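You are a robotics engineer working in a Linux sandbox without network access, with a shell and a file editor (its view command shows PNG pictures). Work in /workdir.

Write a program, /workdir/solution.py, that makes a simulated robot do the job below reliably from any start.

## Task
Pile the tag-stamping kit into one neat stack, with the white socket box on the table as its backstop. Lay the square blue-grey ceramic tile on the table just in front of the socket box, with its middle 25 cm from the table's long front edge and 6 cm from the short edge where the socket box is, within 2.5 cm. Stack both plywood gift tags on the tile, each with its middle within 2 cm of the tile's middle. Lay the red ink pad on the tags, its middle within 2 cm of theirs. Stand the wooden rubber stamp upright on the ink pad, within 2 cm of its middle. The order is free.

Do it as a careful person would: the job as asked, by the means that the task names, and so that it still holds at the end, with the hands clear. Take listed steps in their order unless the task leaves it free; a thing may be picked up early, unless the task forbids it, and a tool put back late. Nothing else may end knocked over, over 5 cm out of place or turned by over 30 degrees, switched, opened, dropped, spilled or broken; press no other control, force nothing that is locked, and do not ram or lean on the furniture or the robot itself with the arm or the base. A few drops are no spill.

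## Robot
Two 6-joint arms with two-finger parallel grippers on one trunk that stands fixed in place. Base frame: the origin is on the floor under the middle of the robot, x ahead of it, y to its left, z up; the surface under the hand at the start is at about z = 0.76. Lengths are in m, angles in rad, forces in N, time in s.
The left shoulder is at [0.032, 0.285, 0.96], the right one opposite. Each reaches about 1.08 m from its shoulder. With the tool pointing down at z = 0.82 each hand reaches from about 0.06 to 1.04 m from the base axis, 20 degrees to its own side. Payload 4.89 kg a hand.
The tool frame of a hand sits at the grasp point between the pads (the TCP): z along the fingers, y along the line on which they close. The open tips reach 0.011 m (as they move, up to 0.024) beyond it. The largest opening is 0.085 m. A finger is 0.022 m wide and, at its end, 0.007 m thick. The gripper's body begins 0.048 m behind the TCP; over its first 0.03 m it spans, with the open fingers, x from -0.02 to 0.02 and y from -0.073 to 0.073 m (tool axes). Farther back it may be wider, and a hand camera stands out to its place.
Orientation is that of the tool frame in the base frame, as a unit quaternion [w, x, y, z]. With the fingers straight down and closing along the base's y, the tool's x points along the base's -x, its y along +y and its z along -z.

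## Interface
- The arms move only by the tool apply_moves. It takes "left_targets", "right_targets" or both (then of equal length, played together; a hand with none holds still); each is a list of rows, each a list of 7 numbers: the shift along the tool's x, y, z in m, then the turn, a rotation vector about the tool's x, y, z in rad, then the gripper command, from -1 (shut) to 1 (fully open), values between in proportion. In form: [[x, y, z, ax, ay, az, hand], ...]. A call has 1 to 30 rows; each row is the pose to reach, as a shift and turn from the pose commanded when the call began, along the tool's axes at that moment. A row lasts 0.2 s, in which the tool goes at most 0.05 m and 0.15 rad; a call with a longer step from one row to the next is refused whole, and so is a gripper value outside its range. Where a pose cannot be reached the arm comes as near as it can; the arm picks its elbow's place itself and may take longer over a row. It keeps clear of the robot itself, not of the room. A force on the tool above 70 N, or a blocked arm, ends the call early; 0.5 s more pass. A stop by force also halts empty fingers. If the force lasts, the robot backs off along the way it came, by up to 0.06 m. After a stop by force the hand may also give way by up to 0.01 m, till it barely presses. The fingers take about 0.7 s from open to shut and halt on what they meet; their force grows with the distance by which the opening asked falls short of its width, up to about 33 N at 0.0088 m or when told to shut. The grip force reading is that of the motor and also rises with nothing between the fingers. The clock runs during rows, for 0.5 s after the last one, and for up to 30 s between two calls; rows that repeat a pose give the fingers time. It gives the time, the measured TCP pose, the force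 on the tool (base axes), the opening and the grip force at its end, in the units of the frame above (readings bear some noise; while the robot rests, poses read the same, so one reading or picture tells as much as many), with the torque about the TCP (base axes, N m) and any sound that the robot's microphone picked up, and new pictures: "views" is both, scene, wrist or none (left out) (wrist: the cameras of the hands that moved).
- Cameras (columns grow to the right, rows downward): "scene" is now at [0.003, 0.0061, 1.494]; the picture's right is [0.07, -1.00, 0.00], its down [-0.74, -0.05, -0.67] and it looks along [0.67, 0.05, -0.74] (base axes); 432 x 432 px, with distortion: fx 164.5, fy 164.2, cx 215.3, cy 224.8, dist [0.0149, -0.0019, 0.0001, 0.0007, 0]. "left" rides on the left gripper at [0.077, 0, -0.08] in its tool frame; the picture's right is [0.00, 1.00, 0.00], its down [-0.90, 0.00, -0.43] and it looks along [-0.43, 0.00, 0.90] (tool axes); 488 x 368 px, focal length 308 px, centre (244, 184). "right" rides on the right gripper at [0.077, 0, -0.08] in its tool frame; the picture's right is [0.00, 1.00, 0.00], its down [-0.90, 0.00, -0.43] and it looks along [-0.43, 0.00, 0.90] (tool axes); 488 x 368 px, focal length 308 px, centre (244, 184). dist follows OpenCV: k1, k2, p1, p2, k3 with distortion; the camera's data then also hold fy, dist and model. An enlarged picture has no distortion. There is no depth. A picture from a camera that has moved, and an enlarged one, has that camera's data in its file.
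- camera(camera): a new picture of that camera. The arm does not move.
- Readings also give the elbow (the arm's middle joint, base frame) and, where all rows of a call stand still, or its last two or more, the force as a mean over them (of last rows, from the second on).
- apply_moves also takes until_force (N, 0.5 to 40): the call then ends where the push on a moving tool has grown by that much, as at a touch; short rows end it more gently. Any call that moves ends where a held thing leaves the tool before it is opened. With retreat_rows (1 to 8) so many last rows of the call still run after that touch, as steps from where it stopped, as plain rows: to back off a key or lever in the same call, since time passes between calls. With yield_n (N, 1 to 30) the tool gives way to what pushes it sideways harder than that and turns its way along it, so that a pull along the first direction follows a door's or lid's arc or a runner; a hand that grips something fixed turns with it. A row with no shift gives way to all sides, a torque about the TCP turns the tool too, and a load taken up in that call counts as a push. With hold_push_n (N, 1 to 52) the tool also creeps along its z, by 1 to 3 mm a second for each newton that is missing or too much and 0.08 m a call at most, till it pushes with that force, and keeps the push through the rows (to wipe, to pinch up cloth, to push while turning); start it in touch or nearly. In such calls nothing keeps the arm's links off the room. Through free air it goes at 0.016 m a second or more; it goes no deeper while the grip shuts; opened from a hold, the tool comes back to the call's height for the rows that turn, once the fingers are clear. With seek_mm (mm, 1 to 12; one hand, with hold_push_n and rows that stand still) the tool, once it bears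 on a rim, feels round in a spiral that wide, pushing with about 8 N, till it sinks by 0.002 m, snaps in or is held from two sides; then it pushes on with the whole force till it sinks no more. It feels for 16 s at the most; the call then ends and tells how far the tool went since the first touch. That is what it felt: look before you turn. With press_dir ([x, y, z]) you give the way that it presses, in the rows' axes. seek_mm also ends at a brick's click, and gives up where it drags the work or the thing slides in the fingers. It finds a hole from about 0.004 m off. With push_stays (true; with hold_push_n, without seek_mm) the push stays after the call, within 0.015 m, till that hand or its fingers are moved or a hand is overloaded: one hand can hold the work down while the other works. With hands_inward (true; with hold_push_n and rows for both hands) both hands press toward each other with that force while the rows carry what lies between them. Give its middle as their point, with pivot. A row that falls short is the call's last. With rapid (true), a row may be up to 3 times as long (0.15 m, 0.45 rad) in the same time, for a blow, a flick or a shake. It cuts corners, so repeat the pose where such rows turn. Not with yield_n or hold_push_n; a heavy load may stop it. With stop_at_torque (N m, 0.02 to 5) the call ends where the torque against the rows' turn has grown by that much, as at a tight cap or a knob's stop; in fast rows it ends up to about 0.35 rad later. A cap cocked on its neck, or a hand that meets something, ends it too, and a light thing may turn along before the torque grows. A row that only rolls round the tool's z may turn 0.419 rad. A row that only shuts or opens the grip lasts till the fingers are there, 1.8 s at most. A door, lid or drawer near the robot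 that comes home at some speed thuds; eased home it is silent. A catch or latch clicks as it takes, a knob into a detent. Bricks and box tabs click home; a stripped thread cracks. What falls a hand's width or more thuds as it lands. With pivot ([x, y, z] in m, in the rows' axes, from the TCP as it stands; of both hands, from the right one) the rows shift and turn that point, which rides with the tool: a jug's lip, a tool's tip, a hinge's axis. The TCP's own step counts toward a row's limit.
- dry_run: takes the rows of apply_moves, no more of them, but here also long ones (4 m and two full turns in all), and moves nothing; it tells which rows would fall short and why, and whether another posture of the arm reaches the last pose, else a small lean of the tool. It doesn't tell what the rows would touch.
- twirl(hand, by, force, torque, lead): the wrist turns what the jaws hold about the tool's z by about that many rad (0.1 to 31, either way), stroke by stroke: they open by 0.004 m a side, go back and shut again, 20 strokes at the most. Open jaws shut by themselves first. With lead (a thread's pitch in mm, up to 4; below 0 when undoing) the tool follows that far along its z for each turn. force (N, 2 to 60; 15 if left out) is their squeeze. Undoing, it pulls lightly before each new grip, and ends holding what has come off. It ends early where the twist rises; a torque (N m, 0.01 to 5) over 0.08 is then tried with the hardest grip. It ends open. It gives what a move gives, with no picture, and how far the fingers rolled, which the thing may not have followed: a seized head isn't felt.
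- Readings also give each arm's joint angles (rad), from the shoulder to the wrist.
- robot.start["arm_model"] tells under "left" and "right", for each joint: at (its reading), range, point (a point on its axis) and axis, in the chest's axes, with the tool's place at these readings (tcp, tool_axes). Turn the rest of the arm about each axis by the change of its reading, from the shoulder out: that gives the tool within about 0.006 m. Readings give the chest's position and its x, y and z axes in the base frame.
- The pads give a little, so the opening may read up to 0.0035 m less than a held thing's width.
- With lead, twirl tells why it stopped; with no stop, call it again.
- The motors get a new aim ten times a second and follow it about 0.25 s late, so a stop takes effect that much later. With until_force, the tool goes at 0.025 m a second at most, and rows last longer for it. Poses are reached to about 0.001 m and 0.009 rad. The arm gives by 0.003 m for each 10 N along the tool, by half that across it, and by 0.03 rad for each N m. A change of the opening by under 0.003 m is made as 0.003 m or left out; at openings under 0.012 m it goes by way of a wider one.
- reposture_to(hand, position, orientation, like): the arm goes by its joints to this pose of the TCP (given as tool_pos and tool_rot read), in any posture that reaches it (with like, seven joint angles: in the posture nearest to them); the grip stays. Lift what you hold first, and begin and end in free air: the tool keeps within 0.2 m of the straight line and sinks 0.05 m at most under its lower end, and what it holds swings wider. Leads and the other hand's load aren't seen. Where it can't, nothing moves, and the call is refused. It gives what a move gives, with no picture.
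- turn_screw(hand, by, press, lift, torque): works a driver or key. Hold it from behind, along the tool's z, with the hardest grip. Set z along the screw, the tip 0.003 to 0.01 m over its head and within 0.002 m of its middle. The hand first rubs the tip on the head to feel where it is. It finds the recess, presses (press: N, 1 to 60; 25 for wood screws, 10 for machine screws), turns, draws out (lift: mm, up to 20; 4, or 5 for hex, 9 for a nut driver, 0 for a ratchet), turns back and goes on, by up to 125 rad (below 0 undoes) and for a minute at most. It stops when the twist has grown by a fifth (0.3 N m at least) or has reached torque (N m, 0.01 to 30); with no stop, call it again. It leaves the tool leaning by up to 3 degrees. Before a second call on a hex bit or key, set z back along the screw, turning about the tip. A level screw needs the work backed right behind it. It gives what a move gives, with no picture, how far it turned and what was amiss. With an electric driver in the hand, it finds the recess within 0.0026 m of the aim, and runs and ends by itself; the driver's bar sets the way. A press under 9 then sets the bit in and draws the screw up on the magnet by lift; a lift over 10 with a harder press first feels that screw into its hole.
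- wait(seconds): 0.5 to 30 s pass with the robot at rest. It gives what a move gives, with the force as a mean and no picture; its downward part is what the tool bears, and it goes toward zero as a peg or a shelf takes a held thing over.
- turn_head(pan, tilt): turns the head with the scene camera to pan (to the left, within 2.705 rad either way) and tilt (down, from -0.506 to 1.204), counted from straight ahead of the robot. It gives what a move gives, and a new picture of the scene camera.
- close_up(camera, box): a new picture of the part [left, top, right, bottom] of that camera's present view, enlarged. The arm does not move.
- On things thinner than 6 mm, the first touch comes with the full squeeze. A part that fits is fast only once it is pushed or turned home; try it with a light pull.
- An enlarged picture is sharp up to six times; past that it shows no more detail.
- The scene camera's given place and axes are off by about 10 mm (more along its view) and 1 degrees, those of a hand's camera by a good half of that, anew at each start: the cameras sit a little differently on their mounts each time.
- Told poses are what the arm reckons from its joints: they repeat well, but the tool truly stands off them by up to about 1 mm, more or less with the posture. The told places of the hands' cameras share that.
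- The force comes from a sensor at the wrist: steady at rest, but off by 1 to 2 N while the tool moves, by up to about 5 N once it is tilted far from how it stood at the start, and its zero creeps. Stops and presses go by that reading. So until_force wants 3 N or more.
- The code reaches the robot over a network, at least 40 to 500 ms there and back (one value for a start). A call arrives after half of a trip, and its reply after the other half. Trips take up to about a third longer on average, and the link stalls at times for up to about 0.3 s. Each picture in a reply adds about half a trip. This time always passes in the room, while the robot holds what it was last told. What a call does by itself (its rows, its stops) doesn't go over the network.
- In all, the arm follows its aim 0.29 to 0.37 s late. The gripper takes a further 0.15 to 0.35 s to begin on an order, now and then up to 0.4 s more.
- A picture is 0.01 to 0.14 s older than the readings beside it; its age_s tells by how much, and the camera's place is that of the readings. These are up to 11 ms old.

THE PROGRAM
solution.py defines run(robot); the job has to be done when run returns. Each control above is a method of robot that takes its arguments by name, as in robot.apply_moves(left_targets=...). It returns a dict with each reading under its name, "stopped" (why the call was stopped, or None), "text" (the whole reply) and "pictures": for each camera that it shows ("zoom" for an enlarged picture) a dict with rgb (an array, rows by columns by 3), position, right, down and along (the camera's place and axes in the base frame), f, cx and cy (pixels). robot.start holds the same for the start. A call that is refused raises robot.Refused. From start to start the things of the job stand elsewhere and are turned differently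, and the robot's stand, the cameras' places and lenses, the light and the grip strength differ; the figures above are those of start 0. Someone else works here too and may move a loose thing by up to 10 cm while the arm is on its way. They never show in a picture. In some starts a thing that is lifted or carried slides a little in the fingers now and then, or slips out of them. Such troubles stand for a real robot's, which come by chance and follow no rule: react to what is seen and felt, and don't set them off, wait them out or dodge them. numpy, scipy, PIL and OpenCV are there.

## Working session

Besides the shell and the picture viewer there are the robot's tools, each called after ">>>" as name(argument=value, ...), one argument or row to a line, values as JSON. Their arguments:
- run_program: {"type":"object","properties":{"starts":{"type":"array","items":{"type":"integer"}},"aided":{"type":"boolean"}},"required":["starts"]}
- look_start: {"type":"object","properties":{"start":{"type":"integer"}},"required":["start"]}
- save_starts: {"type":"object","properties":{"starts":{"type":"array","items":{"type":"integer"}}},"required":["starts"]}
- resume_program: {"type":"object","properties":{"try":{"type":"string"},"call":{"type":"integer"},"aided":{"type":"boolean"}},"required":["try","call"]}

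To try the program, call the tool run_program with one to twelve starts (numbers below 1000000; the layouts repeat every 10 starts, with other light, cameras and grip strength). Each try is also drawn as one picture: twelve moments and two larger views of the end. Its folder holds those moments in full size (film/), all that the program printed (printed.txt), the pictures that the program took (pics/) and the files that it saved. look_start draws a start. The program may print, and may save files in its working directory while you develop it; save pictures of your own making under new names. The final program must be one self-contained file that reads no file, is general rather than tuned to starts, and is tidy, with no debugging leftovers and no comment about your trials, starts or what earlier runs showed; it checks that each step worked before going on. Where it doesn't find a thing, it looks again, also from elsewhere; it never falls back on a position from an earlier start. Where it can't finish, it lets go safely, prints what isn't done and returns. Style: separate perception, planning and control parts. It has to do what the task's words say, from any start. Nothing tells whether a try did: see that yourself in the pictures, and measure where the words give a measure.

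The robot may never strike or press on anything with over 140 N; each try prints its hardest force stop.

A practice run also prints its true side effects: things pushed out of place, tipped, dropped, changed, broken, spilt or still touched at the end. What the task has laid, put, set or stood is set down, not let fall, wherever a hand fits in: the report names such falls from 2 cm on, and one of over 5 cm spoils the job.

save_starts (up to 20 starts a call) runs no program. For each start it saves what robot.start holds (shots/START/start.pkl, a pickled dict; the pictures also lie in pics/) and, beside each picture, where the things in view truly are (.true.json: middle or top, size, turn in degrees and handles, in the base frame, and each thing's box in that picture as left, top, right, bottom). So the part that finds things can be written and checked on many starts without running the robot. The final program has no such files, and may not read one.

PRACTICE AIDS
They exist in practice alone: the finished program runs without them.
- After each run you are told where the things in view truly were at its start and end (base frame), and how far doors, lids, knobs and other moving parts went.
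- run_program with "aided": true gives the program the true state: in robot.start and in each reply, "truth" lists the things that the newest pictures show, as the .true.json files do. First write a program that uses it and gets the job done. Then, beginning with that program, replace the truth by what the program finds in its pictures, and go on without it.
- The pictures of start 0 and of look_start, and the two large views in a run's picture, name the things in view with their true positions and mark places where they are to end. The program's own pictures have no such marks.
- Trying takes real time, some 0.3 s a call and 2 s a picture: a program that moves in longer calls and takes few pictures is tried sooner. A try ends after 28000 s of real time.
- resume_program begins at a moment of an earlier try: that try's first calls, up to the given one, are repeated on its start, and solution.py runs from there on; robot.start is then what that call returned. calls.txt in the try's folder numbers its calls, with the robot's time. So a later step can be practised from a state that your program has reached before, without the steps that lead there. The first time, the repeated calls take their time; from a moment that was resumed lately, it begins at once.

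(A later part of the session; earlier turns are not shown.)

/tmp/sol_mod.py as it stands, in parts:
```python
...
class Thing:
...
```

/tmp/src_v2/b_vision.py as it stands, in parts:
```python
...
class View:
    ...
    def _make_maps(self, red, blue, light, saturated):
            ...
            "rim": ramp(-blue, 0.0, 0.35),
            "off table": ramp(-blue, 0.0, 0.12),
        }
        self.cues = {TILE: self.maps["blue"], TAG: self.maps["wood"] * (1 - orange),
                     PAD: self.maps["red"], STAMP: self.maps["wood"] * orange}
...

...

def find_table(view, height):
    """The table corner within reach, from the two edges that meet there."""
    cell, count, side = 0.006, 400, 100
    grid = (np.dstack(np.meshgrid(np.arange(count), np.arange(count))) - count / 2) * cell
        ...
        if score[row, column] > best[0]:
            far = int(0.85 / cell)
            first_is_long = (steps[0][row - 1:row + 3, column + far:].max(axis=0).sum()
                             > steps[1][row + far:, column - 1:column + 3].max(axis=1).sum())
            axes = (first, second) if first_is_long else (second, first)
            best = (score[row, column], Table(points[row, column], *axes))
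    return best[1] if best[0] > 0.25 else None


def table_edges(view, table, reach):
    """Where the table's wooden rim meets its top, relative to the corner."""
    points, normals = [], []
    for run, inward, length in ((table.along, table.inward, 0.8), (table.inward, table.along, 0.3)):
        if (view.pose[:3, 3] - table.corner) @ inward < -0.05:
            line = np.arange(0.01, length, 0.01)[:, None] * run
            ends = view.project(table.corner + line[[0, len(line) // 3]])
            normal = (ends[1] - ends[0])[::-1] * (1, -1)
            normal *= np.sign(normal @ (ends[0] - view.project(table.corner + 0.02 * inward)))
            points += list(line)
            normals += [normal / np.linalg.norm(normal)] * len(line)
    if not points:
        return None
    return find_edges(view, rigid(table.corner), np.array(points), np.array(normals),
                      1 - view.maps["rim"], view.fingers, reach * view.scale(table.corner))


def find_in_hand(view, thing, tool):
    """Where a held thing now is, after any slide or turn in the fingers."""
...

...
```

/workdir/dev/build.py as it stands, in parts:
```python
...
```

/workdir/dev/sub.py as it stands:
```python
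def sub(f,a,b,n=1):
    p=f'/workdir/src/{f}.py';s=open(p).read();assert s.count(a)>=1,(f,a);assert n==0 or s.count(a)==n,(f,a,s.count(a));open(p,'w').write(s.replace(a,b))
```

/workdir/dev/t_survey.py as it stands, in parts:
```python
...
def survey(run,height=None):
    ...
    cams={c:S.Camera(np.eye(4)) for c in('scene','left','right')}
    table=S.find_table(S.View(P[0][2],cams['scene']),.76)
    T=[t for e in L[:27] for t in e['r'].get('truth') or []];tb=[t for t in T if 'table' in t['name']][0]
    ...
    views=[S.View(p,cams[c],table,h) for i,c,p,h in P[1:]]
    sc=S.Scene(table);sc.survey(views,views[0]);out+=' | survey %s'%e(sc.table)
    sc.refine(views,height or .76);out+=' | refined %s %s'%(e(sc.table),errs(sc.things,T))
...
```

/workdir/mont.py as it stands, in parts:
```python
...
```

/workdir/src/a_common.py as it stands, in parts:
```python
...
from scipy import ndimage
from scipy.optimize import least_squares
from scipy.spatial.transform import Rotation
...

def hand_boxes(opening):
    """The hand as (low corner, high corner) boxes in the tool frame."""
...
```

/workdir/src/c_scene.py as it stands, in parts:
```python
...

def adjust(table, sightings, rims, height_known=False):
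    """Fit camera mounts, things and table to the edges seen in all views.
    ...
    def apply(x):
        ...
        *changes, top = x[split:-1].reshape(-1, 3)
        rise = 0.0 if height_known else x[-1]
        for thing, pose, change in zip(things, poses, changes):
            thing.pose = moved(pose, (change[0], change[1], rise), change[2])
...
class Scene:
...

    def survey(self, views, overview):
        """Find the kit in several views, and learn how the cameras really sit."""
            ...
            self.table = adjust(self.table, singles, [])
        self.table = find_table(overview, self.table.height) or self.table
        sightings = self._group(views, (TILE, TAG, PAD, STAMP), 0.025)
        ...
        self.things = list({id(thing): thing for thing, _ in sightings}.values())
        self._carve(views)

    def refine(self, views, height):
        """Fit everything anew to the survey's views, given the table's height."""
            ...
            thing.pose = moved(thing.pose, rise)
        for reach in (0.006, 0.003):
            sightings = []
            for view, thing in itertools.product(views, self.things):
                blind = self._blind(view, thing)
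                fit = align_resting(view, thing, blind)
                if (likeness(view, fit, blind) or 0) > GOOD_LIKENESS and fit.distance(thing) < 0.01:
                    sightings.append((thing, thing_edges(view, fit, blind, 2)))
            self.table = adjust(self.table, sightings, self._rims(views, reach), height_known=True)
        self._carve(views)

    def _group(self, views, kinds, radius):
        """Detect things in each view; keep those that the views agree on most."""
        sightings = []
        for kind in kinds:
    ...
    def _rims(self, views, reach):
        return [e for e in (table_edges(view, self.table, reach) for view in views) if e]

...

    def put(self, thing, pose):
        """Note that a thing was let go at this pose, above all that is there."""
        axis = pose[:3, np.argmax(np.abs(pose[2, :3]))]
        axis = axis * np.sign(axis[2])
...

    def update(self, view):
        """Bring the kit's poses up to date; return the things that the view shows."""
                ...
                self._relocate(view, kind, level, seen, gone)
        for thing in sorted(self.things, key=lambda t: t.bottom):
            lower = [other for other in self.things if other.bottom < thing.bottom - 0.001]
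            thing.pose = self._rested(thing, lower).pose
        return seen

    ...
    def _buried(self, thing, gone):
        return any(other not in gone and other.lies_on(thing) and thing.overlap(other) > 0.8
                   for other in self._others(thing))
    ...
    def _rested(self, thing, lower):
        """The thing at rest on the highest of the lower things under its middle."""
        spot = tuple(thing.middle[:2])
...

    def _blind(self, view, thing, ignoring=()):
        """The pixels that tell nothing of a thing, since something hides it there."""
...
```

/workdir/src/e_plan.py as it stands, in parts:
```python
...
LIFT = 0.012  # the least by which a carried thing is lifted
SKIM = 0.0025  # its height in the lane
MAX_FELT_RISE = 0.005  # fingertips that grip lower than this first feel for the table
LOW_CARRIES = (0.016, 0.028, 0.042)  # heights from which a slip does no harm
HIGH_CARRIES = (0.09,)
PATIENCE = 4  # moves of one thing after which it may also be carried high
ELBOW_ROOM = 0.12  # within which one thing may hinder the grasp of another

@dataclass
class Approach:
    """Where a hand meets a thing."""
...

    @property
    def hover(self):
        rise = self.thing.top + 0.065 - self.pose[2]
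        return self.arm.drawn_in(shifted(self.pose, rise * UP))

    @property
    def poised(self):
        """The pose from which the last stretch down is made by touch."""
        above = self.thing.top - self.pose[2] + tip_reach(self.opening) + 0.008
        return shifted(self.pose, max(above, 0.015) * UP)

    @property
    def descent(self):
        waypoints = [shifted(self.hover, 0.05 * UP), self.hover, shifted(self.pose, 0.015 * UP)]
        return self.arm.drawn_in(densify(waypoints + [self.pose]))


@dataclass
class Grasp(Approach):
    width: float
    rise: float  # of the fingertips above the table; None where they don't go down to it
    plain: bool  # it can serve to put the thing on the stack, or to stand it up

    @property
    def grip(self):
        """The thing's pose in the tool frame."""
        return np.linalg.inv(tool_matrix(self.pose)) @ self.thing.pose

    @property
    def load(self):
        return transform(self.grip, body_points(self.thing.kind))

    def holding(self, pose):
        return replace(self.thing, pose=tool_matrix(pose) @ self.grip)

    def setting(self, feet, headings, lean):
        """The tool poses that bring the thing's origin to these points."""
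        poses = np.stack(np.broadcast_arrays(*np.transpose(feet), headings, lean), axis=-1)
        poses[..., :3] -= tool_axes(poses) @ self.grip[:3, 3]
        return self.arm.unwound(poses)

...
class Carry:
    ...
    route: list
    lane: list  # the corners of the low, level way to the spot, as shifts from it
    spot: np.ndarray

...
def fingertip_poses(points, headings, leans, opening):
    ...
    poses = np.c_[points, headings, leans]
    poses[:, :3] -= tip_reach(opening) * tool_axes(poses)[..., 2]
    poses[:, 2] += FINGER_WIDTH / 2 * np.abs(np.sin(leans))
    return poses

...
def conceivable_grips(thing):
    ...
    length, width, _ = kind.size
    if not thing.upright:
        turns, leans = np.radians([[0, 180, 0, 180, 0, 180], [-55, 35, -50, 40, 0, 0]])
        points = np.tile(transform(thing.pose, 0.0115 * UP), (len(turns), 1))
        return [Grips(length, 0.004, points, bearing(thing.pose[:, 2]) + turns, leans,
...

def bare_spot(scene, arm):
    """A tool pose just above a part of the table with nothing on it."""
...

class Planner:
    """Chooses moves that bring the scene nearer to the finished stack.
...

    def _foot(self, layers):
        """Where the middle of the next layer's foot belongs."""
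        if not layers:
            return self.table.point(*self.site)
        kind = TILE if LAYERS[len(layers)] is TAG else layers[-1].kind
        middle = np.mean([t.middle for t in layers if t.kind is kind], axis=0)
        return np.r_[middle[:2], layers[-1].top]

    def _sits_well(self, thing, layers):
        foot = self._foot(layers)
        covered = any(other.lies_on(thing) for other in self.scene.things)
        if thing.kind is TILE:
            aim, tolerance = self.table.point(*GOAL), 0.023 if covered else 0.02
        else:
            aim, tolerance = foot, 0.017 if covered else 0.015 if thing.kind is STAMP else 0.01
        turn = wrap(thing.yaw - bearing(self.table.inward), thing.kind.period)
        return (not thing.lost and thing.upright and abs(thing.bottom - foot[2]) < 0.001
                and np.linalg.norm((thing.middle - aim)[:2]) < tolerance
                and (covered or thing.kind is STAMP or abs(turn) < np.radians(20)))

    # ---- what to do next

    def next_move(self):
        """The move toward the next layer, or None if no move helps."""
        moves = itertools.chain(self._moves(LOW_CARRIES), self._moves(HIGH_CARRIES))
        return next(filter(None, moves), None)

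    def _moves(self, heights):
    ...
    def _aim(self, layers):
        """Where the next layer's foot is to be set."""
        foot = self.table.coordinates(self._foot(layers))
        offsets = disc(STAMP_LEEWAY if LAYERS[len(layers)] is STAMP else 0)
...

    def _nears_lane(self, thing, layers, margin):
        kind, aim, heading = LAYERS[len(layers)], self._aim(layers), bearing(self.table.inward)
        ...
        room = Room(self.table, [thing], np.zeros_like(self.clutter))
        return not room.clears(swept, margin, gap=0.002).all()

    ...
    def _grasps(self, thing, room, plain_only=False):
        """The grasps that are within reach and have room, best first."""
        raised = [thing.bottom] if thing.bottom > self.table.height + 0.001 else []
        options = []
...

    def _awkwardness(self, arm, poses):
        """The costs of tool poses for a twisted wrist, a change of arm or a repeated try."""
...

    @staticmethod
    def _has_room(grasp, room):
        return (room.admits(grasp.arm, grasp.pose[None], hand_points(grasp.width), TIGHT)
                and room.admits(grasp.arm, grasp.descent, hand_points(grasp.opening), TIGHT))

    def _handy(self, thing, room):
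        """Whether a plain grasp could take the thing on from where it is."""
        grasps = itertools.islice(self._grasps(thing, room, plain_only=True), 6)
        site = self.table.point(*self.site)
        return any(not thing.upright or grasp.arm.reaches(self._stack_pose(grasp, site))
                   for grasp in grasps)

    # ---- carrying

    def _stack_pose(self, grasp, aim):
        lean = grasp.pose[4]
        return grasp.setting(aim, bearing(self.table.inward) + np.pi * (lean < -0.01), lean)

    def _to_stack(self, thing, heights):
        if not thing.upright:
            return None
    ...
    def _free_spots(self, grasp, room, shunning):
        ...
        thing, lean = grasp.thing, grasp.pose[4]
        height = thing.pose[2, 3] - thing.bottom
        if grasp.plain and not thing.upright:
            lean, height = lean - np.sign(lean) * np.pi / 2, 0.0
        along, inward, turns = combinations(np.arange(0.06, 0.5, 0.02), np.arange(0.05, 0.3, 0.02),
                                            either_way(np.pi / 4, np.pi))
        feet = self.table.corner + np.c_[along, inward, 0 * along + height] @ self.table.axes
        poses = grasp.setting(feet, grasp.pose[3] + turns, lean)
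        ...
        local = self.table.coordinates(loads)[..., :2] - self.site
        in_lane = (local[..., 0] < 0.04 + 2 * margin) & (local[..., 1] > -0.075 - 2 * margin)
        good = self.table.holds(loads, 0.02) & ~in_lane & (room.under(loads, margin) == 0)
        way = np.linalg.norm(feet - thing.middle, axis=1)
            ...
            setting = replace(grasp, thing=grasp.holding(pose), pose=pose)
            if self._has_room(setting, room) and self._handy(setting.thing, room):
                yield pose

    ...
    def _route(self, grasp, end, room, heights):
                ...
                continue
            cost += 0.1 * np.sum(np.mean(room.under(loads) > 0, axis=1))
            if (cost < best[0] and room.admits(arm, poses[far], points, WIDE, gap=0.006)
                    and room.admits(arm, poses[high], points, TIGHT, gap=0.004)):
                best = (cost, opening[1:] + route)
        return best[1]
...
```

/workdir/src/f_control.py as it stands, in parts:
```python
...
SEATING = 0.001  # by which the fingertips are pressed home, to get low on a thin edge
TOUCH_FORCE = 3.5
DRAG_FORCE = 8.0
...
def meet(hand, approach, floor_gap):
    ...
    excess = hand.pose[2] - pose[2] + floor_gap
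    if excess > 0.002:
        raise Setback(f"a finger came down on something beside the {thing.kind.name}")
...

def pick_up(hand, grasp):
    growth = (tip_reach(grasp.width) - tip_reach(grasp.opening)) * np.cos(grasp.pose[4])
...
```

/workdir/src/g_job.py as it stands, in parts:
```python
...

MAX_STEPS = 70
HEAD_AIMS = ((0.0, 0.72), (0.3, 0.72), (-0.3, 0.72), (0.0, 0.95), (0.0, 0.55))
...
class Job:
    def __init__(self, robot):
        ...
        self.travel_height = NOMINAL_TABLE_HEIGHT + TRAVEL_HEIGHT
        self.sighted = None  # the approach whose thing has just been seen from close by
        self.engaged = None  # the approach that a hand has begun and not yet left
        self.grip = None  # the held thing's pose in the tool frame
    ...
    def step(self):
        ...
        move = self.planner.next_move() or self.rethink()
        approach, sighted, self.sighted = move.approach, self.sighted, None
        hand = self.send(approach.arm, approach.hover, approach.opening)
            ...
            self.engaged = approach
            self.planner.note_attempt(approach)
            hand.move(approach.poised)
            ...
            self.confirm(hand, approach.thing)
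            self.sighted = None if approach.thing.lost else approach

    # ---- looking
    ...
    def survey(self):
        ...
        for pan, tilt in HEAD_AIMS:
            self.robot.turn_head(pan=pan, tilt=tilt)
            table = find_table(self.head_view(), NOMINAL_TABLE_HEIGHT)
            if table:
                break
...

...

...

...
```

```bash
cd /workdir && cat > /tmp/ed.py <<'E'
import sys;sys.path.insert(0,'dev')
from sub import sub
sub('b_vision','''            "off table": ramp(-blue, 0.0, 0.12),
''','''            "off table": ramp(-blue, 0.0, 0.12),
            "table": 1.5 * np.minimum(np.exp(light + blue), 1.15),
''')
sub('b_vision','''def find_table(view, height):
    """The table corner within reach, from the two edges that meet there."""
''','''def find_table(view, panorama, height):
    """The table corner within reach, from the two edges that meet there.

    The front edge is the one whose wooden rim runs on in the panorama.
    """
''')
sub('b_vision','''            far = int(0.85 / cell)
            first_is_long = (steps[0][row - 1:row + 3, column + far:].max(axis=0).sum()
                             > steps[1][row + far:, column - 1:column + 3].max(axis=1).sum())
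            axes = (first, second) if first_is_long else (second, first)
            best = (score[row, column], Table(points[row, column], *axes))
    return best[1] if best[0] > 0.25 else None
''','''            best = (score[row, column], points[row, column], first, second)
    if best[0] < 0.25:
        return None

    def far_rim(table):
        strip = np.dstack(np.meshgrid(np.arange(0.85, 1.3, 0.01), np.arange(-0.08, 0.05, 0.005)))
        pixels = panorama.project(table.corner + strip @ table.axes[:2])
        return sample(panorama.maps["rim"], pixels).max(axis=0).mean()

    _, corner, first, second = best
    return max(Table(corner, first, second), Table(corner, second, first), key=far_rim)
''')
s=open('src/b_vision.py').read()
a=s.index('def table_edges');b=s.index('def find_in_hand')
s=s[:a]+'''def table_edges(view, table, reach):
    """Where the table's top ends, relative to the corner."""
    points, normals = [], []
    for run, inward, length in ((table.along, table.inward, 0.8), (table.inward, table.along, 0.3)):
        line = np.arange(0.01, length, 0.01)[:, None] * run
        here, ahead, inside = (view.project(table.corner + line + 0.001 * step)
                               for step in (0, run, inward))
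        across = (ahead - here)[:, ::-1] * (1, -1)
        across *= np.sign(np.sum(across * (here - inside), axis=1, keepdims=True))
        points += list(line)
        normals += list(across / (np.linalg.norm(across, axis=1, keepdims=True) + 1e-9))
    return find_edges(view, rigid(table.corner), np.array(points), np.array(normals),
                      view.maps["table"], view.fingers, reach * view.scale(table.point(*GOAL)))


'''+s[b:]
open('src/b_vision.py','w').write(s)
sub('c_scene','def survey(self, views, overview):','def survey(self, views, overview, panorama):')
sub('c_scene','find_table(overview, self.table.height)','find_table(overview, panorama, self.table.height)')
sub('c_scene','''        return [e for e in (table_edges(view, self.table, reach) for view in views) if e]''','''        return [table_edges(view, self.table, reach) for view in views]''')
sub('g_job','''            self.robot.turn_head(pan=pan, tilt=tilt)
            table = find_table(self.head_view(), NOMINAL_TABLE_HEIGHT)
''','''            picture = self.robot.turn_head(pan=pan, tilt=tilt)["pictures"]["scene"]
            panorama = View(picture, self.cameras["scene"])
            table = find_table(self.head_view(), panorama, NOMINAL_TABLE_HEIGHT)
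''')
sub('g_job','self.scene.survey(views, overview=views[0])','self.scene.survey(views, views[0], panorama)')
s=open('dev/t_survey.py').read()
s=s.replace("    table=S.find_table(S.View(P[0][2],cams['scene']),.76)","    pan=S.View(L[max(i for i in range(P[0][0]) if 'scene' in (L[i]['r'].get('pictures') or {}))]['r']['pictures']['scene'],cams['scene'])\n    table=S.find_table(S.View(P[0][2],cams['scene']),pan,.76)").replace('sc.survey(views,views[0])','sc.survey(views,views[0],pan)')
open('dev/t_survey.py','w').write(s)
E
python3 /tmp/ed.py; OMP_NUM_THREADS=1 python3 dev/t_survey.py $(ls runs | grep -E '^0(08|09|13)')
```

```text
008_start0 coarse [ 1.8 11.6  0. ] -0.0 | survey [0.6 0.7 1.7] 0.1 | refined [0.6 0.4 0. ] 0.1 [0.6 0.5 2.4 1.3 1. ]
008_start2 coarse [19.2 -2.1  0. ] 1.5 | survey [0.4 0.2 0.8] 0.0 | refined [0.5 0.3 0. ] 0.1 [1.1 0.2 0.9 2.7 0.7]
008_start4 coarse [11.6  3.4  0. ] -0.0 | survey [ 1.8  1.1 -0.3] 0.0 | refined [1.8 1.1 0. ] 0.0 [0.6 0.8 0.5 0.6 2.2]
008_start6 coarse [-28.   22.6   0. ] -1.5 | survey [1.  0.8 0.3] 0.0 | refined [1.  0.6 0. ] -0.0 [0.1 0.2 0.3 2.8 0.3]
009_start1 coarse [15.4 16.1  0. ] -0.0 | survey [ 1.   2.3 -0. ] 0.0 | refined [1.  2.3 0. ] 0.0 [1.  1.2 1.1 1.6 0.5]
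009_start3 coarse [ -6.4 -26.6   0. ] -0.0 | survey [ 0.7  0.  -0.5] 0.2 | refined [0.8 0.  0. ] 0.2 [0.9 0.6 0.8 1.  1.4]
009_start5 coarse [19.8 16.1  0. ] -0.0 | survey [ 0.3 -0.1  1.1] 0.2 | refined [ 0.3 -0.2  0. ] 0.2 [1.1 0.8 1.3 2.  0.9]
009_start7 coarse [ 3.4 -7.9  0. ] -0.0 | survey [1.5 1.6 0.8] -0.0 | refined [1.4 1.5 0. ] -0.1 [2.  1.5 0.8 1.7 1.8]
009_start8 coarse [ 3.4 -1.9  0. ] -0.0 | survey [1.  1.5 0.2] 0.2 | refined [1.  1.5 0. ] 0.2 [0.7 0.5 0.8 1.  0. ]
009_start9 coarse [-10.3  35.1   0. ] -1.5 | survey [1.4 1.9 0.9] 0.1 | refined [1.2 1.5 0. ] -0.0 [1.  1.3 0.5 2.6 0.6]
013_start20 coarse [-4.2 -0.4  0. ] -0.0 | survey [-0.9  0.6  1.1] 0.2 | refined [-1.   0.3  0. ] 0.2 [1.3 1.8 3.2 2.2 0.8]
013_start21 coarse [ 9.4 16.1  0. ] -0.0 | survey [-0.6  0.4  0.3] 0.1 | refined [-0.7  0.4  0. ] 0.1 [1.3 2.1 1.8 0.8 1.5]
013_start22 coarse [11.6  0.3  0. ] -0.0 | survey [2.1 0.6 0.3] 0.1 | refined [2.2 0.7 0. ] 0.1 [1.3 0.3 1.3 3.  0.7]
013_start23 coarse [-6.4 -8.6  0. ] -0.0 | survey [ 0.9 -0.3  0.5] -0.1 | refined [ 0.9 -0.4  0. ] -0.1 [1.3 0.6 0.8 0.3 1. ]
013_start24 coarse [2.6 1.4 0. ] 1.5 | survey [ 1.9  2.3 -0.1] 0.2 | refined [1.8 2.2 0. ] 0.2 [0.2 1.  1.  0.3 1.3]
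013_start25 coarse [13.8 10.1  0. ] -0.0 | survey [0.5 0.3 0.7] 0.2 | refined [0.4 0.3 0. ] 0.1 [0.9 0.4 1.  2.  1. ]
013_start26 coarse [23.6 27.4  0. ] -0.0 | survey [0.6 4.  1.7] 0.4 | refined [0.6 3.8 0. ] 0.3 [1.9 3.5 3.5 1.1 1.9]
013_start27 coarse [ -0.2 -23.1   0. ] 1.5 | survey [ 1.2  1.4 -0.4] 0.1 | refined [1.1 1.1 0. ] 0.1 [1.7 1.6 0.5 3.4 1.6]
013_start28 coarse [15.4  4.1  0. ] -0.0 | survey [ 2.3  1.9 -0.7] -0.1 | refined [2.3 2.  0. ] -0.1 [1.7 1.6 1.6 1.9 1.5]
013_start29 coarse [ 3.1 19.4  0. ] 1.5 | survey [1.8 1.4 0.5] 0.0 | refined [1.9 1.4 0. ] 0.0 [1.2 1.5 0.8 2.1 0.5]
```

```bash
cd /workdir && grep -n "panorama" src/*.py | head -3 && cat > /tmp/felt.py <<'E'
import sys;sys.path.insert(0,'dev')
from t_survey import *
import os
for run in [r for r in sorted(os.listdir('runs')) if r[:3] in('008','009','013')]:
    L=load(run);out={'left':[],'right':[]};first=None
    for i,e in enumerate(L[:170]):
        r=e['r']
        if e['kw'].get('until_force')==3.5 and r['stopped']:
            side='left' if 'left_targets' in e['kw'] else 'right'
            if r[side+'_grasp_force']>8: continue
            w,x,y,z=r[side+'_tool_rot'];M=R.from_quat([x,y,z,w]).as_matrix()
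            h=r[side+'_tool_pos'][2]+M[2,2]*S.tip_reach(r[side+'_width'])-.011*abs(M[2,0])
            if abs(h-.76)<.0055: out[side].append(round((h-.76)*1000,1))
    print(run,out)
E
python3 /tmp/felt.py; cat dev/inhand.py | head -40
```

```text
src/b_vision.py:286:def find_table(view, panorama, height):
src/b_vision.py:289:    The front edge is the one whose wooden rim runs on in the panorama.
src/b_vision.py:312:        pixels = panorama.project(table.corner + strip @ table.axes[:2])
008_start0 {'left': [np.float64(-0.1), np.float64(0.4), np.float64(0.2)], 'right': [np.float64(-0.1), np.float64(0.7), np.float64(-0.0), np.float64(0.4), np.float64(0.4), np.float64(0.4)]}
008_start2 {'left': [np.float64(-0.1), np.float64(0.3), np.float64(0.1), np.float64(-0.0), np.float64(-0.0)], 'right': [np.float64(-0.4)]}
008_start4 {'left': [np.float64(5.0), np.float64(-0.8), np.float64(-0.4)], 'right': [np.float64(0.0), np.float64(0.3), np.float64(0.7), np.float64(0.0), np.float64(0.4)]}
008_start6 {'left': [np.float64(-0.1)], 'right': [np.float64(-1.2), np.float64(2.1), np.float64(-0.5), np.float64(-0.7), np.float64(-1.1), np.float64(-0.7), np.float64(-0.8), np.float64(-1.0), np.float64(-1.0)]}
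009_start1 {'left': [np.float64(0.2), np.float64(0.3)], 'right': [np.float64(0.3), np.float64(0.1), np.float64(0.4), np.float64(0.3), np.float64(0.6)]}
009_start3 {'left': [np.float64(-0.4), np.float64(-0.0)], 'right': [np.float64(0.1), np.float64(0.2), np.float64(0.3), np.float64(0.4), np.float64(0.1)]}
009_start5 {'left': [], 'right': [np.float64(-0.2), np.float64(0.6), np.float64(-0.3), np.float64(0.1), np.float64(0.1), np.float64(0.1)]}
009_start7 {'left': [np.float64(-0.2), np.float64(-0.4), np.float64(-0.3), np.float64(-0.0)], 'right': [np.float64(0.1), np.float64(0.5), np.float64(0.5)]}
009_start8 {'left': [np.float64(-0.1), np.float64(-0.1), np.float64(-0.1)], 'right': [np.float64(0.1), np.float64(0.4), np.float64(0.8), np.float64(0.5), np.float64(0.5), np.float64(0.6), np.float64(0.6)]}
009_start9 {'left': [np.float64(-0.2)], 'right': [np.float64(-0.4), np.float64(2.7), np.float64(-0.2), np.float64(2.9), np.float64(2.8), np.float64(-0.2), np.float64(-0.1), np.float64(0.2), np.float64(0.0)]}
013_start20 {'left': [], 'right': [np.float64(-0.8), np.float64(-0.3), np.float64(-0.8), np.float64(-0.5), np.float64(-0.5)]}
013_start21 {'left': [], 'right': [np.float64(2.1), np.float64(-1.2), np.float64(-0.6), np.float64(-0.5)]}
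013_start22 {'left': [np.float64(-0.5), np.float64(-0.1), np.float64(-0.1), np.float64(-0.4), np.float64(-0.3)], 'right': [np.float64(0.0)]}
013_start23 {'left': [np.float64(-0.1), np.float64(0.2), np.float64(0.4), np.float64(0.5)], 'right': [np.float64(-0.5), np.float64(-0.0), np.float64(-0.2)]}
013_start24 {'left': [np.float64(-1.0), np.float64(-0.5)], 'right': [np.float64(-0.3), np.float64(0.3), np.float64(0.4), np.float64(-0.2), np.float64(-0.4), np.float64(0.1), np.float64(0.3)]}
013_start25 {'left': [], 'right': [np.float64(2.3), np.float64(0.1), np.float64(0.6), np.float64(0.4), np.float64(0.5), np.float64(0.4), np.float64(0.6)]}
013_start26 {'left': [], 'right': [np.float64(1.0), np.float64(4.4), np.float64(1.4), np.float64(1.2), np.float64(1.6), np.float64(1.8)]}
013_start27 {'left': [np.float64(1.6), np.float64(0.9), np.float64(1.6), np.float64(1.3)], 'right': [np.float64(-0.0), np.float64(0.5), np.float64(0.2)]}
013_start28 {'left': [np.float64(0.5), np.float64(0.4), np.float64(0.2)], 'right': [np.float64(-0.1), np.float64(0.0), np.float64(0.4), np.float64(0.4)]}
013_start29 {'left': [np.float64(0.0)], 'right': [np.float64(-0.3), np.float64(2.7), np.float64(2.6), np.float64(3.2), np.float64(0.2), np.float64(-0.1), np.float64(0.3), np.float64(0.0), np.float64(-0.0)]}
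import sys,re,pickle,numpy as np,cv2
from lg import load
from mont import montage
ims=[]
for run,i in (('009_start3',132),('009_start9',162),('009_start8',169),('008_start4',141),('008_start2',112),('009_start1',130),('008_start0',122),('008_start6',130),('009_start7',113),('009_start9',126),('008_start4',107),('009_start1',94)):
    p=list(load(run)[i]['r']['pictures'].values())[0]
    im=np.ascontiguousarray(p['rgb'][:,:,::-1]);cv2.putText(im,f"{run} {i}",(5,15),0,.5,(0,255,0));ims.append(im)
montage(ims,'viz/a.png',3)
```

```bash
cd /workdir && cat > /tmp/ed.py <<'E'
import sys;sys.path.insert(0,'dev')
from sub import sub
def between(f,a,b,new):
    p=f'src/{f}.py';s=open(p).read();i=s.index(a);j=s.index(b,i) if b else len(s);open(p,'w').write(s[:i]+new+s[j:])

# ---- common
sub('a_common','from scipy.optimize import least_squares','from scipy.optimize import least_squares, linprog')
between('a_common','    @property\n    def upright','@dataclass\nclass Table','''    @property
    def tilt(self):
        return float(np.arccos(np.clip(self.pose[2, 2], -1, 1)))

    @property
    def upright(self):
        return self.tilt < np.pi / 4

    @property
    def normal(self):
        """The one of its axes that points most nearly up."""
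        axis = self.pose[:3, np.argmax(np.abs(self.pose[2, :3]))]
        return axis * np.sign(axis[2])

    @property
    def bottom(self):
        return self.vertices[:, 2].min()

    @property
    def top(self):
        return self.vertices[:, 2].max()

    @property
    def footprint(self):
        """Its outline from above, in millimetres."""
        return cv2.convexHull(1000 * self.vertices[:, :2].astype(np.float32))

    def faces(self, places):
        """The heights of its lower and of its upper face over these places."""
        normal = self.normal
        depths = self.vertices @ normal
        return ([[depths.min()], [depths.max()]] - places @ normal[:2]) / normal[2]

    def distance(self, other):
        return float(np.linalg.norm((self.middle - other.middle)[:2]))

    def overlap(self, other):
        """The share of its footprint that it has in common with another, and that part."""
        area, polygon = cv2.intersectConvexConvex(self.footprint, other.footprint)
        if area <= 0:
            return 0.0, np.zeros((0, 2))
        return area / cv2.contourArea(self.footprint), polygon.reshape(-1, 2) / 1000

    def lies_on(self, other):
        share, places = self.overlap(other)
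        return share > 0.02 and np.mean(self.faces(places)[0] - other.faces(places)[0]) > 0.001

    def laid_on(self, slope, height):
        """The thing on a plane of this slope that has this height under its middle."""
        normal = np.r_[-np.array(slope), 1.0] / np.hypot(np.hypot(*slope), 1)
        axis = np.cross(self.normal, normal)
        turn = axis / np.sinc(np.arcsin(np.linalg.norm(axis)) / np.pi)
        laid = replace(self, pose=rigid(self.middle, turn) @ rigid(-self.middle) @ self.pose)
        rise = height - laid.faces(laid.middle[None, :2])[0, 0]
        return replace(laid, pose=moved(laid.pose, rise * UP))


''')
sub('a_common','''def hand_boxes(opening):''','''def tip_depth(opening, lean):
    """How far the fingertips' lowest edge lies under the TCP."""
    return tip_reach(opening) * np.cos(lean) + FINGER_WIDTH / 2 * np.abs(np.sin(lean))


def hand_boxes(opening):''')

# ---- scene
sub('c_scene','def adjust(table, sightings, rims, height_known=False):','def adjust(table, sightings, rims):')
sub('c_scene','        rise = 0.0 if height_known else x[-1]\n','        rise = x[-1]\n')
between('c_scene','        self._carve(views)\n\n    def refine','    def _group','''        for reach in (0.006, 0.003):
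            self.table = adjust(self.table, list(self._sightings(views)), self._rims(views, reach))
        self._carve(views)

    def _sightings(self, views):
        """The known things with their edges, in each view that shows them in their place."""
        for view, thing in itertools.product(views, self.things):
            blind = self._blind(view, thing)
            fit = align_resting(view, thing, blind)
            if (likeness(view, fit, blind) or 0) > GOOD_LIKENESS and fit.distance(thing) < 0.01:
                yield thing, thing_edges(view, fit, blind, 2)

''')
between('c_scene','        axis = pose[:3, np.argmax','    def update','''        thing.pose = self._rested(replace(thing, pose=pose), self._others(thing)).pose

''')
sub('c_scene','''        for thing in sorted(self.things, key=lambda t: t.bottom):
            lower = [other for other in self.things if other.bottom < thing.bottom - 0.001]
            thing.pose = self._rested(thing, lower).pose
''','''        for thing in sorted(self.things, key=lambda t: t.middle[2]):
            thing.pose = self._rested(thing, self.supports(thing)).pose
''')
sub('c_scene','''    def put(self, thing, pose):''','''    def supports(self, thing):
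        return [other for other in self.things if thing.lies_on(other)]

    def put(self, thing, pose):''')
sub('c_scene','thing.overlap(other) > 0.8','thing.overlap(other)[0] > 0.8')
between('c_scene','''        """The thing at rest on the highest''','    def _blind','''        """The thing as it settles, with its middle as low as the table and lower things allow."""
        level = thing.laid_on((0, 0), self.table.height)
        places = [level.vertices[:, :2]]
        heights = [np.full(len(places[0]), self.table.height)]
        for other in lower:
            share, common = level.overlap(other)
            if share > 0.05 and other.kind is not STAMP:
                places.append(common)
                heights.append(other.faces(common)[1])
        offsets = np.vstack(places) - level.middle[:2]
        *slope, height = linprog([0, 0, 1], -np.c_[offsets, np.ones(len(offsets))],
                                 -np.concatenate(heights), bounds=(None, None)).x
        return level.laid_on(slope, height)

''')

# ---- planning
sub('e_plan','''SKIM = 0.0025  # its height in the lane
MAX_FELT_RISE = 0.005  # fingertips that grip lower than this first feel for the table
''','''SKIM = 0.0025  # its height in the lane
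GATE_GAP = 0.02  # between a carried layer and the stack, where its lane begins
MAX_TILT = np.radians(4)  # of a layer that is taken to the stack
MAX_FELT_GAP = 0.011  # open fingertips that come lower than this first feel for the floor
''')
sub('e_plan','''    rise: float  # of the fingertips above the table; None where they don't go down to it
    plain: bool  # it can''','''    plain: bool  # it can''')
between('e_plan','''        """The tool poses that bring the thing's origin to these''','@dataclass\nclass Grips','''        """The tool poses in which the thing, or else the fingertips, come down on these points."""
        poses = np.stack(np.broadcast_arrays(*np.transpose(feet), headings, lean), axis=-1)
        poses[..., :2] -= (tool_axes(poses) @ self.grip[:3, 3])[..., :2]
        depths = self.load @ (np.sin(lean), 0, np.cos(lean))
        poses[..., 2] += max(depths.max(), tip_depth(self.width, lean))
        return self.arm.unwound(poses)


''')
sub('e_plan',"    lane: list  # the corners of the low, level way to the spot, as shifts from it\n",
             "    lane: list  # the corners of the way on from there, as shifts from the spot\n")
sub('e_plan','''    poses[:, :3] -= tip_reach(opening) * tool_axes(poses)[..., 2]
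    poses[:, 2] += FINGER_WIDTH / 2 * np.abs(np.sin(leans))
''','''    poses[:, :2] -= tip_reach(opening) * tool_axes(poses)[:, :2, 2]
    poses[:, 2] += tip_depth(opening, poses[:, 4])
''')
between('e_plan','def bare_spot','class Planner','')
between('e_plan','    def _foot(self','    # ---- what to do next','''    @staticmethod
    def _bearers(layers):
        """The layers over whose middle the next one belongs."""
        kind = TILE if LAYERS[len(layers)] is TAG else layers[-1].kind
        return [layer for layer in layers if layer.kind is kind]

    def _sits_well(self, thing, layers):
        covered = any(other.lies_on(thing) for other in self.scene.things)
        if layers:
            floor, tolerance = layers[-1].top, 0.016
            miss = max(thing.distance(bearer) for bearer in self._bearers(layers))
        else:
            floor, tolerance = self.table.height, 0.021
            miss = np.linalg.norm(self.table.coordinates(thing.middle)[:2] - GOAL)
        turn = wrap(thing.yaw - bearing(self.table.inward), thing.kind.period)
        return (not thing.lost and thing.tilt < 0.01 and abs(thing.bottom - floor) < 0.001
                and miss < tolerance + 0.002 * covered
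                and (covered or thing.kind is STAMP or abs(turn) < np.radians(20)))

''')
between('e_plan','''        foot = self.table.coordinates(self._foot(layers))''','    def _nears_lane','''        if not layers:
            return self.table.point(*self.site)
        middle = np.mean([bearer.middle for bearer in self._bearers(layers)], axis=0)
        foot = np.minimum(self.table.coordinates(middle)[:2], (np.inf, GOAL[1] - BOX_GAP / 3))
        offsets = disc(STAMP_LEEWAY if LAYERS[len(layers)] is STAMP else 0)
        foot = least_entangled(self.scene.clutter, [len(layers)], foot, offsets)
        return self.table.point(*foot, layers[-1].top - self.table.height)

    def _lane(self, layers):
        """The next layer's way in, as shifts from its spot.

        It begins clear of the stack, slopes down over it and then runs level.
        """
        kind, aim = LAYERS[len(layers)], self._aim(layers)
        spot = self.table.coordinates(aim)[:2]
        steps = either_way(0.001, LANE_LEEWAY)[:, None] * (1, 0)
        aside = least_entangled(self.scene.clutter, [len(layers)], spot, steps) - spot
        aside = aside[0] * self.table.along
        setback = self._setback(Thing(kind, rigid(aim, bearing(self.table.inward) * UP)))
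        fronts = [self.table.coordinates(layer.vertices)[:, 1].min() for layer in layers]
        gate = max([setback] + [spot[1] + kind.size[0] / 2 + GATE_GAP - front for front in fronts])
        corners = ((gate, LIFT), (setback, LIFT), (setback - 0.02, 0), (0, 0))
        return [aside - back * self.table.inward + up * UP for back, up in corners] + [0 * aside]

''')
sub('e_plan','return not room.clears(swept, margin, gap=0.002).all()','return not room.clears(swept, margin, gap=0.006).all()')
between('e_plan','        raised = [thing.bottom]','    def _awkwardness','''        floors = [self.table.height] + [lower.top for lower in self.scene.supports(thing)]
        options = []
        for grips, arm, floor in itertools.product(conceivable_grips(thing), ARMS, floors):
            grips.points[:, 2] = floor + grips.rise
            poses = arm.unwound(fingertip_poses(grips.points, grips.headings, grips.leans, grips.width))
            hollow = thing.faces(grips.points[:, :2])[0] - floor
            costs = grips.costs + self._awkwardness(arm, poses) + 100 * hollow
            plain = grips.plain & (hollow < 0.007)
            usable = arm.reaches(poses) & (hollow > -0.001) & (hollow < 0.014)
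            for index in np.flatnonzero(usable & (plain | (not plain_only))):
                width = grips.width + 0.007 * ~plain[index]
                options += [(costs[index] + extra,
                             Grasp(arm, thing, poses[index], opening, grips.width, plain[index]))
                            for extra, opening in enumerate(openings(width))]
        options.sort(key=lambda option: option[0])
        return (grasp for _, grasp in options if self._has_room(grasp, room))

    def floor_gap(self, grasp):
        """How far under a grasp the open fingers would touch, or None if that is too far."""
        room = Room(self.table, self.scene.supports(grasp.thing), np.zeros_like(self.clutter))
        points = sweep(grasp.pose[None], hand_points(grasp.opening))
        gap = np.min(points[..., 2] - room.under(points)) - self.table.height
        return gap if gap < MAX_FELT_GAP else None

''')
sub('e_plan','''        if not thing.upright:
            return None
        layers = self.stack()''','''        if thing.tilt > MAX_TILT:
            return None
        layers = self.stack()''')
sub('e_plan','''        height = thing.pose[2, 3] - thing.bottom
        if grasp.plain and not thing.upright:
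            lean, height = lean - np.sign(lean) * np.pi / 2, 0.0
''','''        if grasp.plain and not thing.upright:
            lean -= np.sign(lean) * np.pi / 2
''')
sub('e_plan','np.c_[along, inward, 0 * along + height] @ self.table.axes','np.c_[along, inward] @ self.table.axes[:2]')
sub('e_plan','''        in_lane = (local[..., 0] < 0.04 + 2 * margin) & (local[..., 1] > -0.075 - 2 * margin)
''','''        lane_length = 0.11 if thing.kind.size[2] < LIFT else np.inf
        in_lane = (local[..., 0] < 0.04 + 2 * margin) & (local[..., 1] > -lane_length)
''')
sub('e_plan','''            if self._has_room(setting, room) and self._handy(setting.thing, room):
''','''            laid = setting.thing.laid_on((0, 0), self.table.height)
            if self._has_room(setting, room) and self._handy(laid, room):
''')
sub('e_plan','''            cost += 0.1 * np.sum(np.mean(room.under(loads) > 0, axis=1))
''','''            cost += 0.1 * np.sum(np.sqrt(np.mean(room.under(loads, WIDE) > 0, axis=1)))
''')
sub('e_plan','best = (cost, opening[1:] + route)','best = (cost, opening[1:] + route + [end])')

# ---- control
sub('f_control','''TOUCH_FORCE = 3.5''','''CLEARANCE = 0.006  # of a load above a surface that has not been felt
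TOUCH_FORCE = 3.5''')
sub('f_control','if excess > 0.002:','if excess > 0.003:')
between('f_control','def pick_up',None,'''def pick_up(hand, grasp, floor_gap):
    """Grip a thing; return how much higher than planned it lay."""
    excess = meet(hand, grasp, floor_gap)
    hand.move(shifted(grasp.pose, (excess - SEATING) * UP))
    hand.grip(grasp.width)
    return excess


def run_lane(hand, spot, lane, firm):
    """Take the load along its lane, to just above its spot.

    A firmly held load feels for the stack's top, to pass as low as it can.
    A thin one would be levered out of the fingers by that.
    """
    above, entry, *corners = (shifted(spot, shift) for shift in lane)
    hand.move(above, shifted(entry, CLEARANCE * UP), step=0.01)
    rise = CLEARANCE
    if firm:
        hand.touch_down(0.05)
        rise = hand.pose[2] - entry[2] + SKIM
        hand.move(shifted(entry, rise * UP))
    hand.feel(*[shifted(corner, rise * UP) for corner in corners], step=0.004, force=5)


''')

# ---- job
sub('g_job','MAX_STEPS = 70','MAX_STEPS = 120')
sub('g_job','''        self.sighted = None  # the approach whose thing has just been seen from close by
''','''        self.sighted = set()  # things seen from close by since the last move, and by which arm
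''')
between('g_job','        approach, sighted, self.sighted =','            self.planner.note_attempt','''        approach = move.approach
        hand = self.send(approach.arm, approach.hover, approach.opening)
        if (approach.thing, approach.arm) in self.sighted:
            self.sighted.clear()
            self.engaged = approach
''')
sub('g_job','''            self.sighted = None if approach.thing.lost else approach
''','''            if not approach.thing.lost:
                self.sighted.add((approach.thing, approach.arm))
''')
sub('g_job','''        self.scene.refine(views, self.feel_table())
''','')
between('g_job','    def feel_table','    def confirm','')
between('g_job','        pick_up(hand, grasp)','    def slide','''        excess = pick_up(hand, grasp, self.planner.floor_gap(grasp))
        self.grip = grasp.grip
        hand.move(*[shifted(pose, excess * UP) for pose in move.route])
        if move.lane:
            spot = shifted(move.spot, excess * UP) + self.check_load(hand, grasp.thing)
            run_lane(hand, spot, move.lane, firm=grasp.thing.kind is not TAG)
        hand.touch_down(0.05)

    def check_load(self, hand, thing):
        """Look at the held thing; return the change of tool pose that makes up for a slide."""
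        held = planned = replace(thing, pose=hand.tool @ self.grip)
        if thing.kind is not STAMP:  # the fingers shade too much of it
            held = find_in_hand(self.hand_view(hand), planned, hand.tool) or planned
        self.grip = np.linalg.inv(hand.tool) @ held.pose
        if held.tilt > 1.5 * MAX_TILT:
            raise Setback(f"the {thing.kind.name} hangs askew in the fingers")
        sag = max(planned.bottom - held.bottom, 0)
        return np.r_[(planned.pose - held.pose)[:2, 3], sag, wrap(planned.yaw - held.yaw), 0]

''')
E
python3 /tmp/ed.py && grep -n "overlap(\|\.rise\|_foot\|refine\|bare_spot" src/*.py dev/debug.py dev/t_plan.py dev/t_track.py dev/t_survey.py | cut -c1-170; cat dev/t_plan.py; cat dev/runs.txt
```

```text
src/a_common.py:167:    def overlap(self, other):
src/a_common.py:175:        share, places = self.overlap(other)
src/c_scene.py:209:        return any(other not in gone and other.lies_on(thing) and thing.overlap(other)[0] > 0.8
src/c_scene.py:221:            share, common = level.overlap(other)
src/e_plan.py:305:            grips.points[:, 2] = floor + grips.rise
dev/t_track.py:41:            if any(t.overlap(o)>0 for o in s2.things if o is not t) and not any(sc.things[k].overlap(o)>0 for o in sc.things if o is not sc.things[k]): 
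dev/t_survey.py:39:    sc.refine(views,height or .76);out+=' | refined %s %s'%(e(sc.table),errs(sc.things,T))
"""Plan whole jobs offline on surveyed scenes; with a count, on randomly disturbed ones."""
import sys,time,numpy as np
from multiprocessing import Pool
from sc import S,load
RUNS={int(r[-1]):r for r in open('dev/runs.txt').read().split()}
def disturb(sc,t,rng,turn):
    room=S.Room(sc.table,[o for o in sc.things if o is not t],S.clutter_heights(sc.clutter))
    for _ in range(200):
        pose=S.moved(t.pose,rng.uniform(.03,.1)*S.direction(rng.uniform(0,6.3)),rng.uniform(-turn,turn))
        pose[2,3]=sc.table.height
        pts=S.transform(pose,S.body_points(t.kind))
        if sc.table.holds(pts,.01).all() and (room.under(pts,.006)==0).all(): t.pose=pose;return
def play(sc,event=None):
    P=S.Planner(sc);loc=lambda p:'(%.3f %.3f)'%tuple(sc.table.coordinates(p)[:2]);n=0;out=[];high=0;T=time.time()
    while len(P.stack())<5 and n<18:
        t0=time.time();m=P.next_move();n+=1
        if m is None: out.append('  NONE');break
        if event and event(n,m): out.append('  moved %s to %s y%.0f'%(m.approach.thing.kind.name,loc(m.approach.thing.middle),np.degrees(m.approach.thing.yaw)-45));continue
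        a=m.approach;P.arm=a.arm;P.note_attempt(a)
        d='  %4.1fs %s %s %s h%.0f l%.0f o%.0f'%(time.time()-t0,a.arm.side,a.thing.kind.name,loc(a.thing.middle),np.degrees(a.pose[3]),np.degrees(a.pose[4]),a.opening*1000)
        if isinstance(m,S.Carry):
            z=max(a.holding(p).bottom for p in m.route)-.76;high+=z>.05
            d+=' off%.0f -> %s%s h%.0f z%.3f'%(a.grip[0,3]*1000,'STACK%+.0f'%(m.lane[1]@sc.table.along*1000) if m.lane else '',loc(a.holding(m.spot).middle),np.degrees(m.spot[3]),z)
            sc.put(a.thing,a.holding(m.spot).pose)
        else:
            d+=' slide %s'%(m.shift@sc.table.axes.T).round(3);a.thing.pose=S.moved(a.thing.pose,m.shift)
        out.append(d)
    return len(P.stack())==5,n,high,time.time()-T,out
def case(k):
    rng=np.random.default_rng(k);sc=load(RUNS[k%10])
    if k<10: return (k,)+play(sc)
    if k>=1000:
        C=load(RUNS[rng.integers(10)]).table;sc.table=C;done=[]
        for t in sc.things:
            room=S.Room(C,done,S.clutter_heights(sc.clutter))
            while True:
                a,b=rng.uniform(.04,.6 if t.kind is S.PAD else .43),rng.uniform(.04,.3)
                t.pose=S.rigid(C.point(a,b),(np.pi/4+(k>=5000)*rng.uniform(-3.2,3.2))*S.UP);pts=S.transform(t.pose,S.body_points(t.kind))
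                far=min(np.linalg.norm(t.middle-(.032,.285*s,.96)) for s in(1,-1))
                if C.holds(pts,-.001).all() and (room.under(pts,.003)==0).all() and far<(1.08 if t.kind is S.PAD else 1.0) and np.hypot(a-.06,b-.25)>.065: break
            done.append(t)
        head='  moved: '+' '.join('%s(%.3f %.3f)'%(t.kind.name[-4:],*C.coordinates(t.middle)[:2]) for t in sc.things)+str(C.corner[:2].round(2))
        r=play(sc);r[-1].insert(0,head);return (k,)+r
    when=rng.integers(1,7)
    def event(n,m):
        if n==when: disturb(sc,m.approach.thing,rng,(0,.5)[k//10%2]);return True
    return (k,)+play(sc,event)
if __name__=='__main__':
    ks=eval(sys.argv[1]);v=len(sys.argv)>2
    with Pool(2) as p:
        res=[]
        for k,ok,n,high,T,out in p.imap(case,ks):
            res.append((ok,n,high>0,T))
            if v or not ok or high or n>11:
                print(k,ok,n,'high',high,'%.0fs'%T);print('\n'.join(out if v else [l for l in out if 'moved' in l or 'z0.09' in l]+out[-2:]*(not ok)),flush=True)
    print(len(res),np.mean(res,0).round(2))
008_start0 008_start2 008_start4 008_start6 009_start1 009_start3 009_start5 009_start7 009_start8 009_start9
```

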